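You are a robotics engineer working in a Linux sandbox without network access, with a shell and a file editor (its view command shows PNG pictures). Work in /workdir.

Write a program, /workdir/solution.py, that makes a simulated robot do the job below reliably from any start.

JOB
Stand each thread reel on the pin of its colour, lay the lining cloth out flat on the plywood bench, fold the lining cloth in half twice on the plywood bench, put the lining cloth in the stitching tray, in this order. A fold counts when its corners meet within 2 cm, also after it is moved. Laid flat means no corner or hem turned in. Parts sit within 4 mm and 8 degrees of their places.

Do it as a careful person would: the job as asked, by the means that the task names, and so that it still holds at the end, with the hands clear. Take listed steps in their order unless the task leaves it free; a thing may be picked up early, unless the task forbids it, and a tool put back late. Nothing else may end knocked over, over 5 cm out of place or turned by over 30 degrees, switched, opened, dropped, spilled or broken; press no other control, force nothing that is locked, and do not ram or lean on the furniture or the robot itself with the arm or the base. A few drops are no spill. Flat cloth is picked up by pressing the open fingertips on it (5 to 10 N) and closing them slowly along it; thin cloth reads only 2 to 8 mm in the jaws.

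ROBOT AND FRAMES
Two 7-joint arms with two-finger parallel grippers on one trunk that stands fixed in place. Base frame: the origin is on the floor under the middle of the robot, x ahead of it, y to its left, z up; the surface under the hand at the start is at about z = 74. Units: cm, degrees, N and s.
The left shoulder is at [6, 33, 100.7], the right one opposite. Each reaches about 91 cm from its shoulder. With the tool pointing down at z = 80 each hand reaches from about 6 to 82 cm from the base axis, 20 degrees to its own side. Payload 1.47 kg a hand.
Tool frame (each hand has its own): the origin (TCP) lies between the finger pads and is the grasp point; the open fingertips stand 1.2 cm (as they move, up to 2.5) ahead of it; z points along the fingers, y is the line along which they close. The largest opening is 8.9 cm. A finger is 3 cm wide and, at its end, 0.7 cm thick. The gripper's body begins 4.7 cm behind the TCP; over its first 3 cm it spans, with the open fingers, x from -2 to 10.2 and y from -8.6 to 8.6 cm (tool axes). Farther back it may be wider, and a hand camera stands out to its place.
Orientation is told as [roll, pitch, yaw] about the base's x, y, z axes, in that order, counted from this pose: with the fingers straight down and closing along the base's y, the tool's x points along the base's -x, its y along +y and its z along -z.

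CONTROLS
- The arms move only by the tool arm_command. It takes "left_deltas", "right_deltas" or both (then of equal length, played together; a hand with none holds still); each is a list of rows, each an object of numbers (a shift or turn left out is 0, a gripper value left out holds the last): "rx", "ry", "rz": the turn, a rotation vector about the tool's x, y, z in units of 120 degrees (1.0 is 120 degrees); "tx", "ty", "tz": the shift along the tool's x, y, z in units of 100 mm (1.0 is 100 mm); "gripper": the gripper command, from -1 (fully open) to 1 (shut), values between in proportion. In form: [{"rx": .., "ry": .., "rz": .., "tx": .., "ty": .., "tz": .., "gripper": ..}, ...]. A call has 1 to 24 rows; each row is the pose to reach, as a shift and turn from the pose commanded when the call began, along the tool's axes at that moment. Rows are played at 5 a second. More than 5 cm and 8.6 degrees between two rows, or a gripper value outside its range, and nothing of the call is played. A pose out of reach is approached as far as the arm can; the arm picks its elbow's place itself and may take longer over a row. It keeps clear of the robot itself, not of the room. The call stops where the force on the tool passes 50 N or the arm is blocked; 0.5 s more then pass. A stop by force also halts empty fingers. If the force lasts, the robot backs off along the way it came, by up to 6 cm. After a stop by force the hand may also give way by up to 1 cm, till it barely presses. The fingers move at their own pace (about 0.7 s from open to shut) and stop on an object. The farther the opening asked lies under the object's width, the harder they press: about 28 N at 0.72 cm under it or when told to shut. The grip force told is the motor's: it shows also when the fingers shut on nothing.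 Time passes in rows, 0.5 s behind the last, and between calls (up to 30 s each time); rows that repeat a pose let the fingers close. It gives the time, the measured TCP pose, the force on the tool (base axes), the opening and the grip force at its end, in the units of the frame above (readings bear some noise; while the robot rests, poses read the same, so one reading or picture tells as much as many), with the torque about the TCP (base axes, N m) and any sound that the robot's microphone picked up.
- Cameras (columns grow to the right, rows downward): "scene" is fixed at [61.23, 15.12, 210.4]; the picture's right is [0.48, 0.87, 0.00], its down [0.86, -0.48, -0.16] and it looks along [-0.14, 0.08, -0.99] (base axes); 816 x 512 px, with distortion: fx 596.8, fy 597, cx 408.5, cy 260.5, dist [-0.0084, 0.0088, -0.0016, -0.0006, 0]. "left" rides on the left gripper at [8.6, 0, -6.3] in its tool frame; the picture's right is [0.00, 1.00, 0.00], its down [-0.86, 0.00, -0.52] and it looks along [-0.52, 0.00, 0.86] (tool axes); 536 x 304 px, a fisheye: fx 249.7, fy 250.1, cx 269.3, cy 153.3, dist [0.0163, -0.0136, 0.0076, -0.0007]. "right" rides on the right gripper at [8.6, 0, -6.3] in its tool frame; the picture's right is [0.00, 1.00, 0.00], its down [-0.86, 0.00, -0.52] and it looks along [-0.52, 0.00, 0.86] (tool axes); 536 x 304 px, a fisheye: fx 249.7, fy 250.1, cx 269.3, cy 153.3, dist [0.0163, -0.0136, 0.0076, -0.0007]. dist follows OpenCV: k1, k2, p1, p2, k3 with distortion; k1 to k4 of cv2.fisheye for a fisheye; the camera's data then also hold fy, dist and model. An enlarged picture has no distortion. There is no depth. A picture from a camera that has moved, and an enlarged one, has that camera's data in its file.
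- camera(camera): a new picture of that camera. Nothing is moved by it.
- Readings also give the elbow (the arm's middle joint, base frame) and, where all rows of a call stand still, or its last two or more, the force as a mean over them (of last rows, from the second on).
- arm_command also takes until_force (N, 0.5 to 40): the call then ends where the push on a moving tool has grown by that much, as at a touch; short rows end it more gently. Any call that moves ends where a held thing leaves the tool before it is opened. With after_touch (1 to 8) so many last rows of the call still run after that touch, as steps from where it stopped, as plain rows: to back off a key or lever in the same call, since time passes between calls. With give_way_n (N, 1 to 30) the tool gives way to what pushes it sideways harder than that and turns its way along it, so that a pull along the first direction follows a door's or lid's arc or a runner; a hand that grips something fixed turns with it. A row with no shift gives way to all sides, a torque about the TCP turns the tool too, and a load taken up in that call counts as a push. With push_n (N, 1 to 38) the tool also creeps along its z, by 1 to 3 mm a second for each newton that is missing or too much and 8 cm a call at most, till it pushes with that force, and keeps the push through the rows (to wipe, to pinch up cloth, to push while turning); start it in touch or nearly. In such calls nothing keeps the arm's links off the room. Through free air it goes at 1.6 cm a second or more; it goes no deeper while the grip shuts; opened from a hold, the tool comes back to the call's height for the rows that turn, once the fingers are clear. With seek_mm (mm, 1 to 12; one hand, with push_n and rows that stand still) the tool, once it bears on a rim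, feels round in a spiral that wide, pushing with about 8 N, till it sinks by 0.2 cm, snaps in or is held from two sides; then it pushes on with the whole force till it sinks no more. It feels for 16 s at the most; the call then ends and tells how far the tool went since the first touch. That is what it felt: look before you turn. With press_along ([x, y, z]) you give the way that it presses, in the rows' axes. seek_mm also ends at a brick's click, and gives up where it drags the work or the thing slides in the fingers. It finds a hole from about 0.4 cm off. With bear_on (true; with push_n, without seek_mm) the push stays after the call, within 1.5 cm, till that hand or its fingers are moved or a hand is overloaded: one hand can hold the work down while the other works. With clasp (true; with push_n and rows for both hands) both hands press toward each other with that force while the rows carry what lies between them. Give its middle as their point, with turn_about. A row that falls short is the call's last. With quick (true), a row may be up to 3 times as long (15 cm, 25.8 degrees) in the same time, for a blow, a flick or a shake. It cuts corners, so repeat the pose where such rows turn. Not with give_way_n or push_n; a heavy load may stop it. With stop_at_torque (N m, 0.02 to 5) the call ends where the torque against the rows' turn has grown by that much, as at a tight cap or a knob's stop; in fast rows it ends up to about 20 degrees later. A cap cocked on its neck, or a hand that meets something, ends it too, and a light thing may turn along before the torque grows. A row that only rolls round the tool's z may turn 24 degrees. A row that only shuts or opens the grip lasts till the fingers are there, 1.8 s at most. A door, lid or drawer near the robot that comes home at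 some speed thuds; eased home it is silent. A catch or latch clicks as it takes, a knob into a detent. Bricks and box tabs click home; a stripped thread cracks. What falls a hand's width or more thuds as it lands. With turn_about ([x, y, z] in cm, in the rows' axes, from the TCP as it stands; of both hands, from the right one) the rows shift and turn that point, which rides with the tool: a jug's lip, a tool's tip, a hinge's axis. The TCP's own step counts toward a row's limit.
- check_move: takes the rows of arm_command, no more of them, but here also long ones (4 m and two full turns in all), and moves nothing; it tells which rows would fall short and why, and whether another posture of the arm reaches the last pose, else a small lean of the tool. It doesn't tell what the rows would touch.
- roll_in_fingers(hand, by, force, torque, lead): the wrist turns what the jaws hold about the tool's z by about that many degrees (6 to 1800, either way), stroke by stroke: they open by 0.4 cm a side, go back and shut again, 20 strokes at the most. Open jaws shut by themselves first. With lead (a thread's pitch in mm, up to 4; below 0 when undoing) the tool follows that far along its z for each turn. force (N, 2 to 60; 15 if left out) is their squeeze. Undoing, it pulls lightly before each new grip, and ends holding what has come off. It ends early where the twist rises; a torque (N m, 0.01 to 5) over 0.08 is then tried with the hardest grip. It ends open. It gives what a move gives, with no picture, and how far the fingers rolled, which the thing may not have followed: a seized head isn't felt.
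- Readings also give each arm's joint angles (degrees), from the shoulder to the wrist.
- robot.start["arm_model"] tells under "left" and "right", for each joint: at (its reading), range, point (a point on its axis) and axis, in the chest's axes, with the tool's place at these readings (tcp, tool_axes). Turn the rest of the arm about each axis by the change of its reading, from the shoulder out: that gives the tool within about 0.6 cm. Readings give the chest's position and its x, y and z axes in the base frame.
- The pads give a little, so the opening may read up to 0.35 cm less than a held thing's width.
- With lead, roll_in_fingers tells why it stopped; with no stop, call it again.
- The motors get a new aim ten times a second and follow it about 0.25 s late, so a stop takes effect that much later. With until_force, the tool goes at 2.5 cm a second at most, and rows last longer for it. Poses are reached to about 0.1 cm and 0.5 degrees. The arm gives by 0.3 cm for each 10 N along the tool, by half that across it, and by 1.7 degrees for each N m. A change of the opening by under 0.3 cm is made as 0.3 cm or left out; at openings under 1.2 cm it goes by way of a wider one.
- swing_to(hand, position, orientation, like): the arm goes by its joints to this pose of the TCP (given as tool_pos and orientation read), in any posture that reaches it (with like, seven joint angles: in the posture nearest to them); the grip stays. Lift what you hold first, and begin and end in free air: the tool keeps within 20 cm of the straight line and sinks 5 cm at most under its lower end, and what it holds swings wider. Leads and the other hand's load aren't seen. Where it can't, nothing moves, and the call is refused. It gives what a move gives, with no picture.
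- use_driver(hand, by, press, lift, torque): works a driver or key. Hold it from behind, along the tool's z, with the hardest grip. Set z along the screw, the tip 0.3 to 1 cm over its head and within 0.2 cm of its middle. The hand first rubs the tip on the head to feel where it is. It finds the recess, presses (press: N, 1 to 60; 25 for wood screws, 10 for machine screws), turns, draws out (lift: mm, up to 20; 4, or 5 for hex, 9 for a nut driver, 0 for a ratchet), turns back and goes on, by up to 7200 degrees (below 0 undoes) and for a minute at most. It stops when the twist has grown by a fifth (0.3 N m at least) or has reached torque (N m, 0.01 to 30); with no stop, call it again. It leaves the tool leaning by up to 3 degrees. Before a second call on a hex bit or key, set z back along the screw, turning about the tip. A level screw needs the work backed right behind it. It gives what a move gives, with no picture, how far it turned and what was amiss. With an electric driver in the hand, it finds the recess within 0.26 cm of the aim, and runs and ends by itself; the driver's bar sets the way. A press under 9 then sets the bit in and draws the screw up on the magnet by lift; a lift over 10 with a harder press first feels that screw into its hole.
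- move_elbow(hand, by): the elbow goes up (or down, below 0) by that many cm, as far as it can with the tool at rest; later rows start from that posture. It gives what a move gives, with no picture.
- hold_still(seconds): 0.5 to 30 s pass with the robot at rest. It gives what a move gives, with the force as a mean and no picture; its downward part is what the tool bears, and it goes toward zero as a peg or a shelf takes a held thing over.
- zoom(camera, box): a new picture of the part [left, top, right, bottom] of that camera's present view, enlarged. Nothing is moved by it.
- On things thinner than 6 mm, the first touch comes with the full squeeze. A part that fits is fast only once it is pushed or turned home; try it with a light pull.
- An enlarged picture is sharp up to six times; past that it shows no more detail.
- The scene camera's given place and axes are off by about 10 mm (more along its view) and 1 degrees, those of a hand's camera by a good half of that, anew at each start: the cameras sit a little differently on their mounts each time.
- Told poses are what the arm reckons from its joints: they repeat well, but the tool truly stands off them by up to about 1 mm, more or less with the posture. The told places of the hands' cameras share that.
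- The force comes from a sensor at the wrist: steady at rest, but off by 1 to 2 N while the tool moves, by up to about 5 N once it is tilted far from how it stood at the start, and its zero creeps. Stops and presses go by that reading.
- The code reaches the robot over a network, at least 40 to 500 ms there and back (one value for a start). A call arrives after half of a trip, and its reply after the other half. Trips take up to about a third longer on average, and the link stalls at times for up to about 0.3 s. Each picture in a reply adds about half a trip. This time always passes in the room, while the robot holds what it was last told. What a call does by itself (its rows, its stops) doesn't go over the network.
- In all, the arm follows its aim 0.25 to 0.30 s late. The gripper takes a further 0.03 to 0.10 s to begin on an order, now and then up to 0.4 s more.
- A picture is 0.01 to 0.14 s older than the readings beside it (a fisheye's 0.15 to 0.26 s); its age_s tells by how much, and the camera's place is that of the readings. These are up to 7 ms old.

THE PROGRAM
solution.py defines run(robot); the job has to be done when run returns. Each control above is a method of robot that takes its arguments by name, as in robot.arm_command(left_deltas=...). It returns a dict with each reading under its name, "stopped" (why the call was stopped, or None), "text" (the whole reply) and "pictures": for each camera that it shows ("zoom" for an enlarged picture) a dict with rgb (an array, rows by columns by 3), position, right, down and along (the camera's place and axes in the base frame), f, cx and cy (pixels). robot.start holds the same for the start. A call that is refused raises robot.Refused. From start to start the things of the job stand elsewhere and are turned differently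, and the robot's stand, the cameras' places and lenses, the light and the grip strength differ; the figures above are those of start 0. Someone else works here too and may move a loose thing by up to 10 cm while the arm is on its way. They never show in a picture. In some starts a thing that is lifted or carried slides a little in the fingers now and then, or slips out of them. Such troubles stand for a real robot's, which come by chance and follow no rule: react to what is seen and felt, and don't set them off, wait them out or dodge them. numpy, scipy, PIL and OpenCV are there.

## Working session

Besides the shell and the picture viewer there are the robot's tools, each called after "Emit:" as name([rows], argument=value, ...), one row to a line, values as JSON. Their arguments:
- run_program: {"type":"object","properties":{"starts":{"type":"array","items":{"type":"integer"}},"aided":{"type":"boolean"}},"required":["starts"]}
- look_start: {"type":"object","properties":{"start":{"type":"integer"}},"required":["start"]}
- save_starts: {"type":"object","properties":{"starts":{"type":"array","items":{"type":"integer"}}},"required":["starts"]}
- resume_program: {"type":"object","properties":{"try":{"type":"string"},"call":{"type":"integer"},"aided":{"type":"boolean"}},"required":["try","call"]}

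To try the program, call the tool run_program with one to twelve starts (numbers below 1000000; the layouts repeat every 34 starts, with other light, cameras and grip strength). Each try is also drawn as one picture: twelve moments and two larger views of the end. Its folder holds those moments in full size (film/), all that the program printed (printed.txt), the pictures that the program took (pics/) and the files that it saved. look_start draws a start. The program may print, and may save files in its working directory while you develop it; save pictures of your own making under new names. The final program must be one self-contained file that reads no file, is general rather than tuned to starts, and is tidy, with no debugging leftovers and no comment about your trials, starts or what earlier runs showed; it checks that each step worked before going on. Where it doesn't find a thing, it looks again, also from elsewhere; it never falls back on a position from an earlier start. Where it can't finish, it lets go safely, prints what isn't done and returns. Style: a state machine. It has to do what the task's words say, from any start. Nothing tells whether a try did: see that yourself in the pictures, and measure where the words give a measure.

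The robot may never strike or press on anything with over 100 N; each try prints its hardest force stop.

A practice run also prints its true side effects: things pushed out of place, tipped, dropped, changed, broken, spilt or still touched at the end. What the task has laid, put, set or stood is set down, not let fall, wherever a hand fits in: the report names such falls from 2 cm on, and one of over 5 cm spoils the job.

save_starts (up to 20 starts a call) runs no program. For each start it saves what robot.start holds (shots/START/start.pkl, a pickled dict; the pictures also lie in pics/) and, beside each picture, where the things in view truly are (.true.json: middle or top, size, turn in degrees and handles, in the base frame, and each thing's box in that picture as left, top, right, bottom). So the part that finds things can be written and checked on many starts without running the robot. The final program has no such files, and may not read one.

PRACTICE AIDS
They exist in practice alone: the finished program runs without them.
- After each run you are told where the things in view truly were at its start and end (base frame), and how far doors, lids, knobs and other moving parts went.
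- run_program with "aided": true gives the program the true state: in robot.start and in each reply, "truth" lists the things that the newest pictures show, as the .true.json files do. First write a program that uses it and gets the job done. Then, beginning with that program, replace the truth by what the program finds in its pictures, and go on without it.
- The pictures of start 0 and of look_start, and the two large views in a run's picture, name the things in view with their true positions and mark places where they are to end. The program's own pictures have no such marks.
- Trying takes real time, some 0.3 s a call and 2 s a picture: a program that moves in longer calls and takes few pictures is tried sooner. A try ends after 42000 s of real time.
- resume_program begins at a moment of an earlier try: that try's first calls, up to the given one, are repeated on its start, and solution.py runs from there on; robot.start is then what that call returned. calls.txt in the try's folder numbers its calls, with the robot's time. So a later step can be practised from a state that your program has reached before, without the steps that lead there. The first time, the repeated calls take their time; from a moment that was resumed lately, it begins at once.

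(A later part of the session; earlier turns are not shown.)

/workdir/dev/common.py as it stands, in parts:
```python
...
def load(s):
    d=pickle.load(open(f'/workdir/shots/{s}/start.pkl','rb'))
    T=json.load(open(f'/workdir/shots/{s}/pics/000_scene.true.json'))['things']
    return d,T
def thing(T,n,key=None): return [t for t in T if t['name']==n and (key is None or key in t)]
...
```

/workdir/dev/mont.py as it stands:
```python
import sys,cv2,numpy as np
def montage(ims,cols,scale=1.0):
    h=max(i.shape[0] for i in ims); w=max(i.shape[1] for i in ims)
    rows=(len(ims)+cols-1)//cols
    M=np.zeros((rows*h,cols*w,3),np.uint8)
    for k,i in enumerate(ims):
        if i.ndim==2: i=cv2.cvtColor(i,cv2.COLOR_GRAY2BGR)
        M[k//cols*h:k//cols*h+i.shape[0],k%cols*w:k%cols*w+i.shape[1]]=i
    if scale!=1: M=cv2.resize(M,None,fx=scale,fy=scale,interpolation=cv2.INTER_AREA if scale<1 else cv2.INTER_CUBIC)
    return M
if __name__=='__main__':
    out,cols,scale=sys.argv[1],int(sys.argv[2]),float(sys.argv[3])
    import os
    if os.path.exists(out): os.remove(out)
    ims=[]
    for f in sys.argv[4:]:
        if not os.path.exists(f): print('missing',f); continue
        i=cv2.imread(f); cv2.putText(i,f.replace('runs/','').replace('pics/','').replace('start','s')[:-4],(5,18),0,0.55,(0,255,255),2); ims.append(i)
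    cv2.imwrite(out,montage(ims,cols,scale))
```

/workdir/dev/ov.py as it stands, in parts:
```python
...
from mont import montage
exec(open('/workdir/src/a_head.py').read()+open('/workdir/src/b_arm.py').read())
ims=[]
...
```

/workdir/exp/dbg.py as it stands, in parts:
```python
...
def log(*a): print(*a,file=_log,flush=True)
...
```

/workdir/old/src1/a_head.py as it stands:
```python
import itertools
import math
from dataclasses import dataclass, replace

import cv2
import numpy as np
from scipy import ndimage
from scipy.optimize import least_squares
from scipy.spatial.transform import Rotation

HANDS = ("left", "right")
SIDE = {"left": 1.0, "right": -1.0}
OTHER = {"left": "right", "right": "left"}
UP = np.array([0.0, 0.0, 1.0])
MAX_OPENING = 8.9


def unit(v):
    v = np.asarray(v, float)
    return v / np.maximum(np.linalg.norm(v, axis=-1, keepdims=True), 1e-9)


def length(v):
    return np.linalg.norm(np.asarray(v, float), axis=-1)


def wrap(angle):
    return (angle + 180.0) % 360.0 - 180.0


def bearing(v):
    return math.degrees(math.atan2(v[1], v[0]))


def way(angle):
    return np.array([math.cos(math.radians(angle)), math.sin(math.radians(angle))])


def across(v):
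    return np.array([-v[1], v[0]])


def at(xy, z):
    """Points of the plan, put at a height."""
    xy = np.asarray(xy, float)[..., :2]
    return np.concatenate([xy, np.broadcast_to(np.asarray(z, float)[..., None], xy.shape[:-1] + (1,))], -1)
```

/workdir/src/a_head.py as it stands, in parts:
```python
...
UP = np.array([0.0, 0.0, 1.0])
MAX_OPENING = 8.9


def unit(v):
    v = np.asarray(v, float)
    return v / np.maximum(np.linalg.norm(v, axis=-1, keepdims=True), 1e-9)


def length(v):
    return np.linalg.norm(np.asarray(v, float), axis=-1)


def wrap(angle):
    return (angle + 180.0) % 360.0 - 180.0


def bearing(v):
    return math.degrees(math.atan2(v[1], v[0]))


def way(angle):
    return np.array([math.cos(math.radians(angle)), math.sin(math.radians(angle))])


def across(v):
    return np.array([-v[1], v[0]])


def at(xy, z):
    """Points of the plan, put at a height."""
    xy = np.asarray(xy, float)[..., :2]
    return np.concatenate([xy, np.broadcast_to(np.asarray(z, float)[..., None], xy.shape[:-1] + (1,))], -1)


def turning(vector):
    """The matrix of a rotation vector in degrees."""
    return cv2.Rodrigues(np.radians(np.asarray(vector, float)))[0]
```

View /workdir/tmp/a.png

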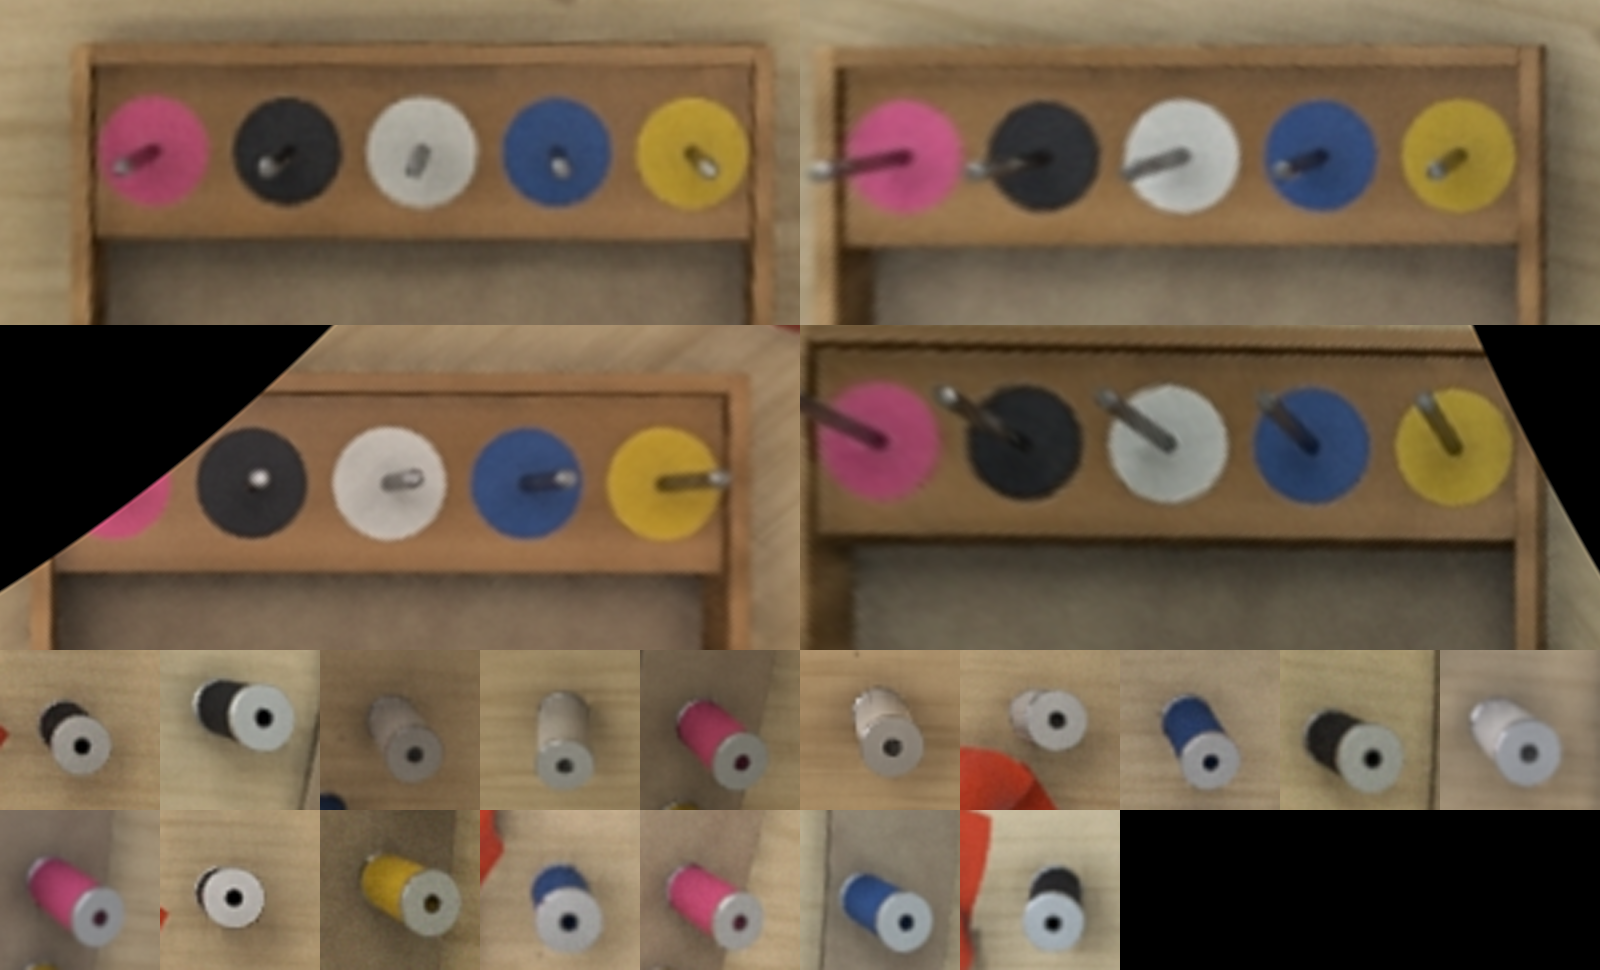

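```bash
cd /workdir && python - <<'E'
h=open('src/a_head.py').read()
h=h.replace("MAX_OPENING = 8.9\n",'''MAX_OPENING = 8.9

# Sizes of the things of the job, in cm.
BENCH_Z, BENCH_DEPTH, BENCH_WIDTH = 74.0, 79.0, 116.5
BOARD_HALF, BOARD_THICKNESS = (15.0, 4.0), 0.9
REEL_RADIUS, REEL_HEIGHT, BORE_RADIUS = 1.5, 5.6, 0.46
TRAY_HALF, TRAY_RIM_Z, TRAY_FLOOR_Z = (14.0, 19.0), 77.5, 74.5
PIN_ROW, PIN_SPACING, PIN_TOP_Z = 15.0, 5.4, 79.5
DISC_RADIUS, DISC_Z = 2.2, 75.5
COLOURS = ("pink", "black", "white", "blue", "yellow")
''')
open('src/a_head.py','w').write(h)
E
cat > src/d_view.py <<'E'


# ---------------------------------------------------------------- cameras

def tones(rgb):
    """Logarithmic lightness, redness and blueness: a colour cast only shifts them."""
    red, green, blue = np.moveaxis(np.log(np.asarray(rgb, np.float32) + 8.0), -1, 0)
    return np.stack([(red + green + blue) / 3, red - green, blue - green], -1)


class Camera:
    """What is learnt of a camera: the error of its mount and the tone in which it sees the bench."""

    def __init__(self, name, picture):
        self.name = name
        self.error = np.zeros(6)
        self.doubt = np.array([1.0, 1.0, 2.0, 1.0, 1.0, 1.0]) * (1.0 if name == "scene" else 0.6)
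        self.wood = np.zeros(3, np.float32)
        seen = View(self, picture).tones_at(Grid((28.0, -25.0), (95.0, 45.0), 1.0).points(BENCH_Z))
        seen = seen[(seen[..., 1] < 0.5) & (seen[..., 0] > np.nanpercentile(seen[..., 0], 40))]
        self.wood = np.median(seen, 0)


class Grid:
    """Square cells over a part of the plan; rows run along x and columns along y."""

    def __init__(self, low, high, cell):
        self.low, self.cell = np.asarray(low, float)[:2], cell
        self.shape = tuple(np.ceil((np.asarray(high)[:2] - self.low) / cell).astype(int))

    def place(self, cells):
        return self.low + np.asarray(cells) * self.cell

    def points(self, z):
        return at(self.place(np.moveaxis(np.indices(self.shape), 0, -1)), z)

    def read(self, values, xy):
        cells = np.moveaxis((np.asarray(xy)[..., :2] - self.low) / self.cell, -1, 0)
        found = ndimage.map_coordinates(values, cells.reshape(2, -1), order=1, mode="nearest")
        return found.reshape(cells.shape[1:])


class View:
    """A picture with its camera's geometry."""

    def __init__(self, camera, picture):
        self.camera, self.picture = camera, picture
        self.rgb = np.ascontiguousarray(picture["rgb"])
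        self.size = np.array(self.rgb.shape[1::-1])
        self.focal = np.array([picture["f"], picture.get("fy", picture["f"])])
        self.middle = np.array([picture["cx"], picture["cy"]])
        self.told_axes = np.column_stack([picture["right"], picture["down"], picture["along"]])

    @property
    def position(self):
        return self.picture["position"] + self.told_axes @ self.camera.error[:3]

    @property
    def axes(self):
        return self.told_axes @ turning(self.camera.error[3:])

    def pixels(self, points):
        """Where points show in the picture; NaN for those outside it."""
        x, y, z = np.moveaxis((np.asarray(points, float) - self.position) @ self.axes, -1, 0)
        radius = np.hypot(x, y) + 1e-9
        angle = np.arctan2(radius, z)
        model = self.picture.get("model")
        if model == "fisheye":
            scale = angle * np.polyval([*self.picture["dist"][3::-1], 1.0], angle ** 2) / radius
            x, y = x * scale, y * scale
        else:
            x, y = x / np.maximum(z, 1e-3), y / np.maximum(z, 1e-3)
            if model:
                k1, k2, p1, p2, k3 = self.picture["dist"]
                r2 = x * x + y * y
                scale = np.polyval([k3, k2, k1, 1.0], r2) + 2 * (p1 * y + p2 * x)
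                x, y = x * scale + p2 * r2, y * scale + p1 * r2
        pixels = np.stack([x, y], -1) * self.focal + self.middle
        shown = (angle < 1.05) & ((pixels >= 0) & (pixels <= self.size - 1)).all(-1)
        return np.where(shown[..., None], pixels, np.nan)

    def tones_at(self, points):
        """The tones seen toward points, counted from the bench's; NaN outside the picture."""
        pixels = self.pixels(points).astype(np.float32)
        lookup = np.nan_to_num(pixels).reshape(-1, pixels.shape[-2], 2)
        rgb = cv2.remap(self.rgb, lookup, None, cv2.INTER_LINEAR).reshape(*pixels.shape[:-1], 3)
        return tones(rgb) - self.camera.wood + 0 * pixels[..., :1]

    def slid(self, points, z):
        """Points moved along their lines of sight to a height."""
        rays = np.asarray(points, float) - self.position
        return self.position + rays * ((z - self.position[2]) / rays[..., 2])[..., None]


def ring_mean(values, inner, outer, cell):
    reach = math.ceil(outer / cell)
    radius = np.hypot(*np.mgrid[-reach:reach + 1, -reach:reach + 1]) * cell
    kernel = ((radius >= inner) & (radius <= outer)).astype(np.float32)
    return cv2.filter2D(np.asarray(values, np.float32), -1, kernel / kernel.sum())


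def peaks(score, least, apart):
    """The cells where a score tops its surroundings, best first."""
    cells = np.argwhere((score > least) & (score == ndimage.maximum_filter(score, apart)))
    return cells[np.argsort(-score[tuple(cells.T)])]


def spokes(count):
    angles = np.arange(count) * 2 * np.pi / count
    return np.column_stack([np.cos(angles), np.sin(angles)])


def fit_circle(view, centre, radius):
    """Fits the rim of an evenly coloured level disc near a point of its plane. Returns its middle,
    its radius and the share of the rim that is seen."""
    z, middle, rays = centre[2], np.array(centre[:2]), spokes(64)
    for span in (0.3 * radius, 0.18 * radius):
        radii = radius + np.linspace(-span, span, 41)
        seen = view.tones_at(at(middle + rays[:, None] * radii[:, None], z))
        change = length(ndimage.gaussian_filter1d(seen * [1.0, 2.0, 2.0], 2.0, axis=1, order=1, mode="nearest"))
        shown = np.isfinite(change).all(1)
        if shown.sum() < 32:
            return np.array(centre), radius, 0.0
        change = change[shown]
        near = np.abs(np.arange(41) - change.argmax(1)[:, None]) <= 8
        weights = np.maximum(change - 0.6 * change.max(1, keepdims=True), 1e-9) * near
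        rim = middle + rays[shown] * (weights @ radii / weights.sum(1))[:, None]
        for tolerance in (0.3, 0.2, 0.1, 0.06, 0.05, 0.05):
            misses = length(rim - middle) - radius
            trust = 1 / (1 + (misses / tolerance) ** 2)
            slopes = np.column_stack([unit(rim - middle), np.ones(len(rim))])
            step = np.linalg.lstsq(slopes * trust[:, None], misses * trust, rcond=None)[0]
            middle, radius = middle + step[:2], radius + step[2]
    return at(middle, z), radius, np.sum(np.abs(misses) < 0.1) / len(rays)
E
cat > dev/lib.py <<'E'
import glob,sys,os,time,re
from common import *
from mont import montage
for _f in sorted(glob.glob('/workdir/src/*.py')): exec(compile(open(_f).read(),_f,'exec'))
np.set_printoptions(precision=2,suppress=True,linewidth=170)
E
cat > dev/c2.py <<'E'
from lib import *
rows=[];TH={k:[] for k in range(5)};W=[]
g=Grid((18,-70),(100,92),.2)
for s in range(40):
    d,T=load(s);R=np.array([t['centre'] for t in thing(T,'thread reel')])+[0,0,2.8]
    for c in('scene','left'):
        cam=Camera(c,d['pictures'][c]);v=View(cam,d['pictures'][c]);W.append(cam.wood)
        t=np.nan_to_num(v.tones_at(g.points(80)),nan=-3)
        ring=ring_mean(t,.75,1.2,.2);bore=ring_mean(t[...,0],0,.3,.2);sd=np.sqrt(np.maximum(ring_mean(t[...,0]**2,.75,1.2,.2)-ring[...,0]**2,0))
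        sc=ring[...,0]-bore-3*sd
        for ij in peaks(sc,.08,9):
            p=at(g.place(ij),80);e=length(v.slid(R,80)-p);k=e.argmin();ij=tuple(ij)
            m,r,sh=fit_circle(v,p,1.5)
            ok=e[k]<4.5 and sh>.4 and abs(r-1.5)<.2
            rows.append([s,c=='left',ok,e[k],sc[ij],*ring[ij],r,sh,*p[:2]])
            if ok:
                u=unit((v.position-m)[:2]);tan=length((v.position-m)[:2])/(v.position[2]-80)
                if tan>.15: TH[k].append(np.nanmedian(v.tones_at(np.array([at(m[:2]+u*1.35+across(u)*a,80-h) for a in(-.5,0,.5) for h in(2.5,3,3.5,4)])),0))
rows=np.array(rows);ok=rows[:,2]>0
print('wood',np.percentile(W,[0,10,50,90,100],axis=0))
for c in (0,1):
    m=ok&(rows[:,1]==c);print(m.sum());print(np.percentile(rows[m,3:10],[0,2,10,50,90,98,100],axis=0))
f=rows[~ok];print(len(f));print(f[(f[:,9]>.35)&(abs(f[:,8]-1.5)<.3)|(f[:,3]<4)])
for k in TH: print(['blue','white','pink','yellow','black'][k],len(TH[k]),np.nanpercentile(TH[k],[0,10,50,90,100],axis=0).T.round(2).tolist())
E
cd dev && time python c2.py
```

```text
wood [[ 4.72 -0.02 -0.34]
 [ 4.83  0.09 -0.32]
 [ 4.93  0.13 -0.28]
 [ 5.1   0.17 -0.19]
 [ 5.31  0.29 -0.16]]
195
[[ 0.45  0.1  -1.38 -0.14  0.05  1.4   0.42]
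 [ 0.49  0.58 -0.21 -0.13  0.17  1.45  0.55]
 [ 0.77  0.83 -0.06 -0.12  0.2   1.47  0.67]
 [ 1.86  1.39  0.16 -0.11  0.22  1.54  0.92]
 [ 3.16  1.94  0.38 -0.1   0.24  1.58  1.  ]
 [ 3.64  2.23  0.52 -0.09  0.25  1.62  1.  ]
 [ 4.42  2.49  0.6  -0.03  0.26  1.65  1.  ]]
182
[[ 0.07  0.12 -0.24 -0.13  0.15  1.39  0.48]
 [ 0.14  0.34 -0.2  -0.12  0.17  1.41  0.56]
 [ 0.25  0.5  -0.15 -0.12  0.18  1.45  0.61]
 [ 0.7   0.83 -0.06 -0.11  0.2   1.53  0.78]
 [ 1.33  1.33  0.06 -0.09  0.23  1.61  0.95]
 [ 2.06  1.74  0.3  -0.09  0.25  1.65  1.  ]
 [ 2.66  2.11  0.53 -0.08  0.27  1.7   1.  ]]
638
[[  0.     0.     0.   ...   0.53  33.2   -2.2 ]
 [  0.     0.     0.   ...   0.48  32.4   75.8 ]
 [  0.     0.     0.   ...   0.53  31.4   78.4 ]
 ...
 [ 39.     0.     0.   ...   0.44  31.2  -12.6 ]
 [ 39.     1.     0.   ...   0.88  59.8   -9.4 ]
 [ 39.     1.     0.   ...   0.83  53.   -15.6 ]]
blue 67 [[-1.29, -1.11, -0.91, -0.77, -0.58], [-0.45, -0.44, -0.38, -0.18, -0.11], [0.17, 0.41, 0.6, 0.65, 0.69]]
white 74 [[-0.67, -0.41, -0.13, 0.06, 0.13], [-0.09, -0.07, -0.05, -0.02, 0.01], [0.03, 0.07, 0.15, 0.18, 0.22]]
pink 77 [[-1.42, -0.88, -0.53, -0.36, -0.26], [-0.04, 0.65, 0.74, 0.76, 0.77], [-0.72, 0.36, 0.55, 0.6, 0.63]]
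yellow 78 [[-0.91, -0.84, -0.61, -0.48, -0.09], [-0.04, 0.1, 0.12, 0.14, 0.16], [-0.97, -0.92, -0.86, -0.58, 0.05]]
black 66 [[-1.77, -1.6, -1.45, -1.17, -0.33], [-0.13, -0.06, -0.03, 0.01, 0.12], [0.02, 0.09, 0.18, 0.24, 0.32]]
real	0m15.956s
user	0m14.674s
sys	0m1.443s
```

```bash
cd /workdir && cat > src/e_find.py <<'E'


# ---------------------------------------------------------------- finding things

# Tones counted from the bench's, and how far they stray.
TONES = {
    "wood": ((-0.05, 0.0, 0.0), (0.35, 0.04, 0.05)),
    "flange": ((0.1, -0.11, 0.21), (0.4, 0.04, 0.06)),
    "pink": ((-0.4, 0.7, 0.55), (0.45, 0.15, 0.13)),
    "black": ((-1.25, -0.08, 0.2), (0.35, 0.1, 0.13)),
    "white": ((0.0, -0.08, 0.19), (0.4, 0.045, 0.055)),
    "blue": ((-0.7, -0.45, 0.62), (0.45, 0.17, 0.17)),
    "yellow": ((-0.4, 0.09, -0.85), (0.45, 0.1, 0.22)),
}


def likeness(seen, name):
    """From 1 where a tone is the named one to 0 where it is far from it or unseen."""
    tone, spread = np.array(TONES[name], np.float32)
    return np.nan_to_num(1 / (1 + (np.square((seen - tone) / spread).sum(-1) / 5) ** 3))


@dataclass(frozen=True)
class Frame:
    """A place and a turn in the plan."""
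    centre: np.ndarray
    yaw: float

    @property
    def axes(self):
        return np.array([way(self.yaw), across(way(self.yaw))])

    def place(self, local):
        return self.centre + np.asarray(local, float) @ self.axes

    def local(self, xy):
        return (np.asarray(xy, float)[..., :2] - self.centre) @ self.axes.T


def find_bench(views):
    """The bench's front and left edges: the best place for its outline around bare wood."""
    grid = Grid((0.0, -90.0), (125.0, 110.0), 0.5)
    depth, width = round(BENCH_DEPTH / grid.cell), round(BENCH_WIDTH / grid.cell)
    score = 0.0
    for view in views:
        seen = cv2.blur(view.tones_at(grid.points(BENCH_Z)), (3, 3))
        for axis, sign in itertools.product((0, 1), (-1, 1)):
            inner, outer = np.roll(seen, 2 * sign, axis), np.roll(seen, -2 * sign, axis)
            step = np.nan_to_num(np.clip(length((inner - outer) * [1, 3, 3]) - 0.08, 0, 0.3))
            edge = step * likeness(inner, "wood") * (1.3 - likeness(np.roll(seen, -7 * sign, axis), "wood"))
            total = np.cumsum(edge, 1 - axis)
            if axis == 0:
                side = (total[:, width:] - total[:, :-width])[depth * (sign > 0):][:grid.shape[0] - depth]
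            else:
                side = (total[depth:] - total[:-depth])[:, width * (sign > 0):][:, :grid.shape[1] - width]
            score = score + side
    score = ndimage.gaussian_filter(score, 1.5)
    return grid.place(np.unravel_index(score.argmax(), score.shape))


def find_board(view, low, high):
    """The reel board: a strip a little darker than the wood around it. None if it isn't seen."""
    grid = Grid(low, high, 0.5)
    seen = view.tones_at(grid.points(BENCH_Z + BOARD_THICKNESS))
    brown = np.nan_to_num(length(seen[..., 1:]), nan=1.0) < 0.14
    lightness = cv2.GaussianBlur(np.nan_to_num(seen[..., 0]), (0, 0), 1.0)
    slopes = [np.clip(s, -0.04, 0.04) * ndimage.binary_erosion(brown) for s in np.gradient(lightness)]
    cells = Grid((-18.0, -18.0), (18.1, 18.1), grid.cell).points(0.0)
    best, found = 0.012, None
    for yaw in np.arange(0.0, 180.0, 3.0):
        frame = Frame(np.zeros(2), yaw)
        inside = np.clip(0.5 + (BOARD_HALF - np.abs(frame.local(cells))).min(-1) / grid.cell, 0, 1)
        rims = np.gradient(-inside)
        score = sum(cv2.filter2D(s, -1, r) for s, r in zip(slopes, rims)) / np.hypot(*rims).sum()
        if score.max() > best:
            best, found = score.max(), Frame(grid.place(np.unravel_index(score.argmax(), score.shape)), yaw)
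    return found


PINS = np.array([[(k - 2) * PIN_SPACING, PIN_ROW] for k in range(len(COLOURS))])


def find_tray(view, low, high):
    """The tray, roughly, by the row of coloured discs under its pins. None if it isn't seen."""
    grid = Grid(low, high, 0.4)
    seen = view.tones_at(grid.points(DISC_Z))
    scores = []
    for colour in COLOURS:
        like = likeness(seen, colour)
        scores.append(ring_mean(like, 0.5, DISC_RADIUS, grid.cell) - 2 * ring_mean(like, 2.8, 3.6, grid.cell))
    frames = [Frame(grid.place(cell) - Frame(np.zeros(2), yaw).place(pin), yaw)
              for pin, score in zip(PINS, scores) for cell in peaks(score, 0.5, 9)[:2] for yaw in range(0, 360, 2)]
    if not frames:
        return None
    discs = np.array([frame.place(PINS) for frame in frames])
    total = sum(np.maximum(grid.read(score, discs[:, k]), 0) for k, score in enumerate(scores))
    return frames[total.argmax()] if total.max() > 2.2 else None


def find_discs(view, tray):
    """The middles of the discs that show near their places on a tray."""
    discs = {}
    for colour, place in zip(COLOURS, at(tray.place(PINS), DISC_Z)):
        middle, radius, share = fit_circle(view, place, DISC_RADIUS)
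        face = likeness(view.tones_at(middle + at(1.6 * spokes(24), 0.0)), colour).mean()
        if share > 0.55 and face > 0.55 and abs(radius / DISC_RADIUS - 1) < 0.12:
            discs[colour] = middle
    return discs


def thread_colour(view, top):
    """The colour of the thread under a standing reel's top, or None if it doesn't show."""
    toward = view.position - top
    if length(toward[:2]) < 0.15 * toward[2]:
        return None
    side = [at(top[:2] + 1.35 * way(bearing(toward) + turn), top[2] - down)
            for turn in (-20, 0, 20) for down in (2.5, 3.0, 3.5, 4.0, 4.5)]
    seen = view.tones_at(np.array(side))
    like, colour = max((likeness(seen, colour).mean(), colour) for colour in COLOURS)
    return colour if like > 0.5 else None


def find_reel_tops(view, low, high, z=BENCH_Z + REEL_HEIGHT + 0.5):
    """The tops of standing reels, as seen at a height, each with its colour: pale rings around dark bores."""
    grid = Grid(low, high, 0.2)
    seen = np.nan_to_num(view.tones_at(grid.points(z)), nan=-3.0)
    ring = ring_mean(seen, 0.75, 1.2, grid.cell)
    spread = np.sqrt(np.abs(ring_mean(seen[..., 0] ** 2, 0.75, 1.2, grid.cell) - ring[..., 0] ** 2))
    contrast = ring[..., 0] - ring_mean(seen[..., 0], 0.0, 0.4, grid.cell)
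    tops = []
    for cell in peaks((contrast - 2.5 * spread) * (likeness(ring, "flange") > 0.4), 0.1, 11)[:12]:
        top, radius, share = fit_circle(view, at(grid.place(cell), z), REEL_RADIUS)
        if share > 0.45 and abs(radius / REEL_RADIUS - 1) < 0.15 and length(top[:2] - grid.place(cell)) < 0.45:
            tops.append((top, thread_colour(view, top)))
    return tops
E
cat > dev/c3.py <<'E'
from lib import *
ORD=['blue','white','pink','yellow','black']
for s in range(40):
    d,T=load(s);R=np.array([t['centre'] for t in thing(T,'thread reel')])+[0,0,2.8]
    V={c:View(Camera(c,d['pictures'][c]),d['pictures'][c]) for c in('scene','left','right')}
    t0=time.process_time();b=find_bench(V.values());t1=time.process_time()
    tb=np.array(thing(T,'plywood bench')[0]['top'][:2])+[-39.5,58.25]
    lo,hi=(b[0],b[1]),(b[0]+79,b[1]+116.5)
    bd=find_board(V['scene'],lo,hi);t2=time.process_time();tbd=thing(T,'reel board')[0]
    o=f"{s} bench {(b+[0,116.5]-tb).round(1)} bd "+(f"{(bd.centre-tbd['centre'][:2]).round(1)} {(bd.yaw-tbd['yaw'])%180-90:.0f}" if bd else 'None')
    tt=thing(T,'stitching tray','centre')[0]
    for c,v in V.items():
        tr=find_tray(v,lo,hi)
        o+=f" |{c[0]} "+(f"{length(tr.centre-tt['centre'][:2]):.1f} {wrap(tr.yaw-tt['yaw']):.0f} d{len(find_discs(v,tr))}" if tr else '-')+' '
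        for p,col in find_reel_tops(v,lo,hi):
            e=length(v.slid(R,p[2])-p);k=e.argmin()
            o+=f'[FP{p[:2].round()}{col}]' if e[k]>4.5 else '?' if col is None else '.' if col==ORD[k] else f'[{col}!={ORD[k]}]'
    print(o, f'{t1-t0:.2f} {t2-t1:.2f} {time.process_time()-t2:.2f}' if s==0 else '')
E
cd dev && time python c3.py
```

```text
0 bench [-1.  0.] bd [ 18.8 -79. ] 33 |s 1.4 -1 d5 ..... |l 4.2 -1 d3 ... |r 1.0 1 d4  0.31 0.43 0.77
1 bench [ 0.5 -2. ] bd [ 2.  -1.2] 0 |s 1.0 0 d3 ?... |l - .... |r 1.9 0 d5 .. 
2 bench [-1.  -0.5] bd [ 0.  -0.2] -2 |s 0.9 1 d5 ..?.? |l 0.8 -1 d1 ..... |r 0.8 1 d3 .... 
3 bench [ 1. 46.] bd [ 2.4 -1.8] 0 |s - .... |l - .... |r - . 
4 bench [-3.  -0.5] bd [-1.  -0.5] 0 |s 3.5 -2 d5 ?....[FP[ 22. -22.]None] |l - ..... |r 0.5 0 d4 .. 
5 bench [0.5 0. ] bd [ 18.6 -55.8] 43 |s 0.6 0 d5 .... |l 1.5 2 d3 ..... |r 0.6 0 d5  
6 bench [-3.   1.5] bd [-1.4  1.4] -2 |s 2.3 0 d5 .[black!=blue]... |l 2.0 -2 d3 ..... |r 1.9 -2 d4 . 
7 bench [-1.   0.5] bd [1.3 0.6] -2 |s 0.7 0 d5 [black!=blue].... |l 3.3 0 d3 .... |r 0.5 0 d4 .... 
8 bench [1.5 2.5] bd [  6.5 -56.6] 58 |s 2.8 1 d2 ..... |l 1.0 1 d1 ..... |r 1.1 1 d4 .. 
9 bench [-1.  0.] bd [0.2 0.6] -2 |s - ..... |l - ..... |r 1.1 -2 d3 [FP[ 43. -39.]white] 
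10 bench [-2.5 -0.5] bd [-0.7  0.8] 1 |s 2.1 1 d3 ..... |l 0.9 -1 d3 ..... |r 0.6 -1 d4 .. 
11 bench [-1. -2.] bd [  5.4 -58.3] 34 |s 2.1 1 d5 ?... |l 0.5 -1 d4 .... |r 1.7 1 d4 ... 
12 bench [-3.  -1.5] bd [-2.5 -1.8] 0 |s 2.7 1 d4 .[black!=blue]... |l 2.0 1 d1 ..... |r - .... 
13 bench [-0.5  2. ] bd [ 25.3 -65.2] -86 |s 1.6 0 d5 .... |l 1.0 0 d3 .... |r 0.4 0 d4 . 
14 bench [1. 0.] bd [ 17.8 -57.2] 49 |s - ..... |l 0.8 -1 d0 ..... |r 1.1 1 d2 .. 
15 bench [ 0. -3.] bd [  9.1 -75.9] 2 |s 1.1 1 d4 [FP[ 22. -26.]None]... |l 1.1 -1 d4 ... |r 0.7 -1 d3 ... 
16 bench [1.5 1.5] bd [ 28.7 -77.1] 54 |s 2.5 0 d4 ?[black!=blue]... |l 1.4 0 d4 .... |r 0.4 0 d4 . 
17 bench [ 3.  -0.5] bd [ 2.5 -0.2] 0 |s 3.1 1 d3 ???.. |l 0.9 -1 d1 ..... |r 1.2 -1 d4 ?.. 
18 bench [-2.   1.5] bd [-0.9  1.2] 0 |s 1.7 -1 d4 ?..?? |l 1.0 1 d3 ..... |r 0.8 1 d4 . 
19 bench [-8.5  2. ] bd [-0.6  3. ] 3 |s 3.0 0 d5 ..... |l - ?.. |r 0.8 0 d3 .. 
20 bench [0.5 1. ] bd [1.4 1. ] -2 |s 2.1 -1 d5 [black!=blue]....[FP[ 67. -33.]white] |l 0.5 -1 d1 ..... |r 2.4 1 d4 ... 
21 bench [-0.5  1.5] bd [  0.4 -79.4] -54 |s 1.5 -1 d5 ..... |l 1.6 1 d3 ..... |r 1.4 -1 d4 .... 
22 bench [-1.5  0.5] bd [ -5.6 -75.2] -74 |s - ..... |l 2.1 -1 d1 .... |r 0.6 1 d4 ... 
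23 bench [-0.5 -1.5] bd [ 16.5 -53.8] -33 |s 2.0 -1 d5 ...?.[FP[ 41. -52.]None] |l - ?... |r 0.5 -1 d4 ... 
24 bench [ 1.  -0.5] bd [  6.9 -71.3] -76 |s 1.0 0 d3 ..... |l 1.1 -2 d2 ?.... |r 1.0 0 d4 .... 
25 bench [-3.5 -1. ] bd [-2.3 -0.7] -2 |s - ..[yellow!=pink]. |l 0.8 0 d0 ?.... |r - ..... 
26 bench [-0.5  1. ] bd [ 24.5 -57.7] -25 |s 0.4 0 d4 ?...? |l 2.5 2 d2 ..... |r 0.1 0 d3 ..... 
27 bench [-0.5  1.5] bd [ 32.6 -61.6] 89 |s 1.1 1 d4 ..... |l 1.6 1 d4 ..... |r 1.1 1 d5 ... 
28 bench [-2.  -0.5] bd [-1.2  0.1] 1 |s 1.6 0 d4 ..?.? |l 0.7 0 d4 ..... |r 0.3 2 d5 ... 
29 bench [ 0.5 -3. ] bd [  5.3 -85.3] -25 |s 2.9 0 d4 ...?. |l 1.9 0 d4 .... |r 1.3 0 d3 .. 
30 bench [-0.5  2. ] bd [0.7 1.6] 1 |s 2.5 0 d5 ..... |l - ?... |r 1.5 0 d4 .. 
31 bench [-1.5  3. ] bd [ 27.2 -61.6] -74 |s 3.3 1 d4 .[black!=blue]... |l - ..... |r 0.4 1 d5 ... 
32 bench [1.5 0. ] bd [1.7 0. ] -1 |s 2.0 1 d4 ..... |l 1.7 3 d3 ..[white!=yellow].. |r 1.2 1 d5 ... 
33 bench [-0.5  0. ] bd [-0.2 -0.8] -1 |s - ....? |l 0.8 1 d1 ..... |r 1.7 1 d3 . 
34 bench [-1.5 -2. ] bd [-0.1 -3. ] 3 |s 1.1 1 d3 ....? |l 1.2 -1 d3 ... |r 0.7 -1 d5  
35 bench [ 1.5 -3. ] bd [ 1.5 -2.2] 3 |s 3.3 0 d3 [black!=blue]..?. |l - ?... |r 0.5 0 d5 .. 
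36 bench [1.  0.5] bd [1.5 0.3] -2 |s 1.3 1 d4 ?...[black!=white] |l 1.1 -1 d0 ..... |r 0.3 1 d3 .. 
37 bench [1. 2.] bd [2.4 0.7] 0 |s 1.8 0 d5 ..... |l 0.9 0 d3 .... |r 0.9 0 d4 .. 
38 bench [-3.5  1.5] bd [-2.5  1.5] 3 |s 2.2 0 d5 ..?.. |l 1.5 0 d2 ..... |r 0.8 0 d4 .. 
39 bench [ 0.5 -1.5] bd [ 19.1 -56.3] 40 |s 0.9 -2 d5 ..[black!=blue].. |l 0.8 0 d4 ..... |r 1.5 0 d4  
real	0m55.149s
user	0m52.206s
sys	0m3.320s
```

```bash
cd /workdir && python dev/mont.py tmp/a.png 3 0.66 shots/3/pics/000_{scene,left,right}.png shots/19/pics/000_{scene,left,right}.png shots/25/pics/000_{scene,left,right}.png; cd dev; python - <<'E'
from lib import *
for s in (3,19,25,22,33):
    d,T=load(s);print(s,[Camera(c,d['pictures'][c]).wood for c in('scene','left','right')])
import itertools
L=np.array([load(s)[0]['left_tool_pos'] for s in range(40)]);R=np.array([load(s)[0]['right_tool_pos'] for s in range(40)]);print(L.min(0),L.max(0),R.min(0),R.max(0))
C=np.array([load(s)[0]['pictures']['scene']['position'] for s in range(40)]);print(C.min(0),C.max(0))
E
```

```text
3 [array([ 4.87,  0.13, -0.28], dtype=float32), array([ 4.8 ,  0.13, -0.29], dtype=float32), array([ 4.91,  0.13, -0.28], dtype=float32)]
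19 [array([ 4.89,  0.16, -0.31], dtype=float32), array([ 4.89,  0.15, -0.29], dtype=float32), array([ 4.96,  0.1 , -0.29], dtype=float32)]
25 [array([ 4.88,  0.13, -0.27], dtype=float32), array([ 4.93,  0.14, -0.28], dtype=float32), array([ 4.95,  0.12, -0.27], dtype=float32)]
22 [array([ 4.97,  0.15, -0.3 ], dtype=float32), array([ 5. ,  0.1, -0.3], dtype=float32), array([ 5.03,  0.09, -0.28], dtype=float32)]
33 [array([ 4.98,  0.09, -0.27], dtype=float32), array([ 5.  ,  0.11, -0.28], dtype=float32), array([ 4.82,  0.09, -0.25], dtype=float32)]
[19.55  8.58 99.62] [ 48.37  59.03 110.13] [ 35.08 -33.44 100.28] [ 56.03   5.99 110.11]
[ 34.93 -48.85 199.26] [ 91.83  41.28 210.4 ]
```

View /workdir/tmp/a.png

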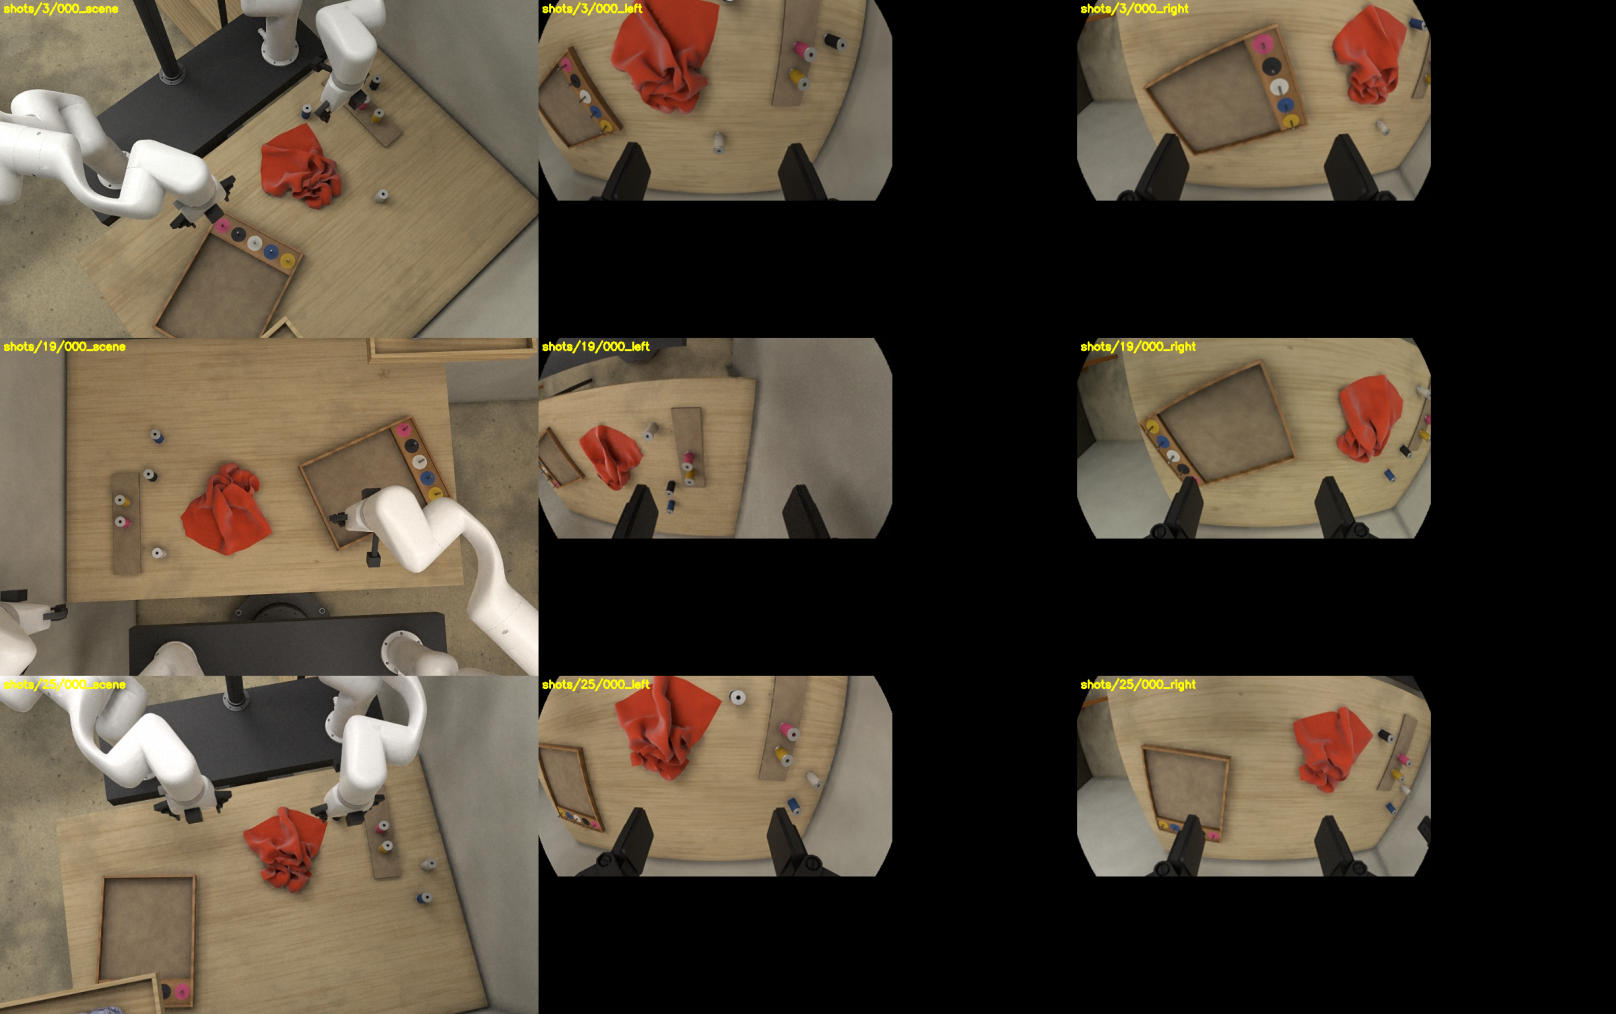

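```bash
cd /workdir && python - <<'E'
f='src/e_find.py';s=open(f).read()
s=s.replace("seen = cv2.blur(view.tones_at(grid.points(BENCH_Z)), (3, 3))","seen = cv2.GaussianBlur(view.tones_at(grid.points(BENCH_Z)), (3, 3), 0)")
s=s.replace("def find_board(view, low, high):","def find_board(view, low, high, tray):")
s=s.replace("""    brown = np.nan_to_num(length(seen[..., 1:]), nan=1.0) < 0.14
""","""    brown = np.nan_to_num(length(seen[..., 1:]), nan=1.0) < 0.14
    brown &= (np.abs(tray.local(grid.points(0.0))) - TRAY_HALF).max(-1) > 5.0
""")
s=s.replace("if length(toward[:2]) < 0.15 * toward[2]:","if length(toward[:2]) < 0.22 * toward[2]:")
open(f,'w').write(s)
f='dev/c3.py';s=open(f).read()
s=s.replace("bd=find_board(V['scene'],lo,hi)","tt=thing(T,'stitching tray','centre')[0];bd=find_board(V['scene'],lo,hi,Frame(np.array(tt['centre'][:2]),tt['yaw']))")
open(f,'w').write(s)
E
cd dev; python c3.py | cut -c1-48 | paste - - - | column -t -s$'\t'
```

```text
bash: column: command not found
```

```bash
cd /workdir/dev; python c3.py | cut -d'|' -f1 | paste - - -
```

```text
0 bench [0.5 1. ] bd [1.3 2. ] -3 	1 bench [ 0.5 -2. ] bd [ 2.  -1.2] 0 	2 bench [0. 1.] bd [ 0.  -0.2] -2 
3 bench [ 1. -1.] bd [ 2.4 -1.8] 0 	4 bench [-1.   0.5] bd [-1.  -0.5] 0 	5 bench [-0.5 -0.5] bd [1.6 0.2] -2 
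6 bench [3.5 1.5] bd [-0.9  1.4] -2 	7 bench [0. 0.] bd [1.3 0.6] -2 	8 bench [1. 2.] bd [3.  1.9] -2 
9 bench [-0.5  0.5] bd [0.2 0.6] -2 	10 bench [-1.5 -0.5] bd [-0.7  0.8] 1 	11 bench [-0.5  1. ] bd [-0.1 -1.3] -2 
12 bench [ 0.5 -1. ] bd [-2.  -1.8] 0 	13 bench [-0.5  0. ] bd [-3.2 12.8] -86 	14 bench [0.5 0. ] bd [ 2.8 -1.7] 4 
15 bench [-0.5 -0.5] bd [ 1.6 -1.9] -4 	16 bench [0.5 1. ] bd [3.2 1.4] -3 	17 bench [ 0.  -0.5] bd [ 2.5 -0.2] 0 
18 bench [-0.5  0.5] bd [-0.9  1.2] 0 	19 bench [-1.   1.5] bd [-0.6  3. ] 3 	20 bench [1. 1.] bd [1.4 1. ] -2 
21 bench [0.5 0. ] bd [1.4 0.6] -3 	22 bench [0. 0.] bd [0.4 0.3] -2 	23 bench [-0.5 -1. ] bd [ 1.  -1.3] -3 
24 bench [ 0.5 -0.5] bd [ 2.9 -1.3] 2 	25 bench [-0.5 -0.5] bd [-2.3 -0.7] -2 	26 bench [-0.5  1. ] bd [1.  1.3] -1 
27 bench [-0.5  1.5] bd [ 0.1 -0.1] 2 	28 bench [-1.5 -1. ] bd [-1.2  0.1] 1 	29 bench [ 0.5 -2. ] bd [ 1.8 -2.8] -1 
30 bench [0. 2.] bd [0.7 1.6] 1 	31 bench [-0.5 -1. ] bd [0.2 3.4] -5 	32 bench [0.5 0.5] bd [1.7 0. ] -1 
33 bench [-0.5  0. ] bd [-0.2 -0.8] -1 	34 bench [-1.   1.5] bd [-0.1 -3. ] 3 	35 bench [ 1. -2.] bd [ 1.5 -2.2] 3 
36 bench [0. 0.] bd [1.5 0.3] -2 	37 bench [ 1. -1.] bd [2.4 0.7] 0 	38 bench [-0.5  0.5] bd [-2.5  1.5] 3 
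39 bench [ 0.5 -0.5] bd [ 2.6 -0.3] -2 		
```

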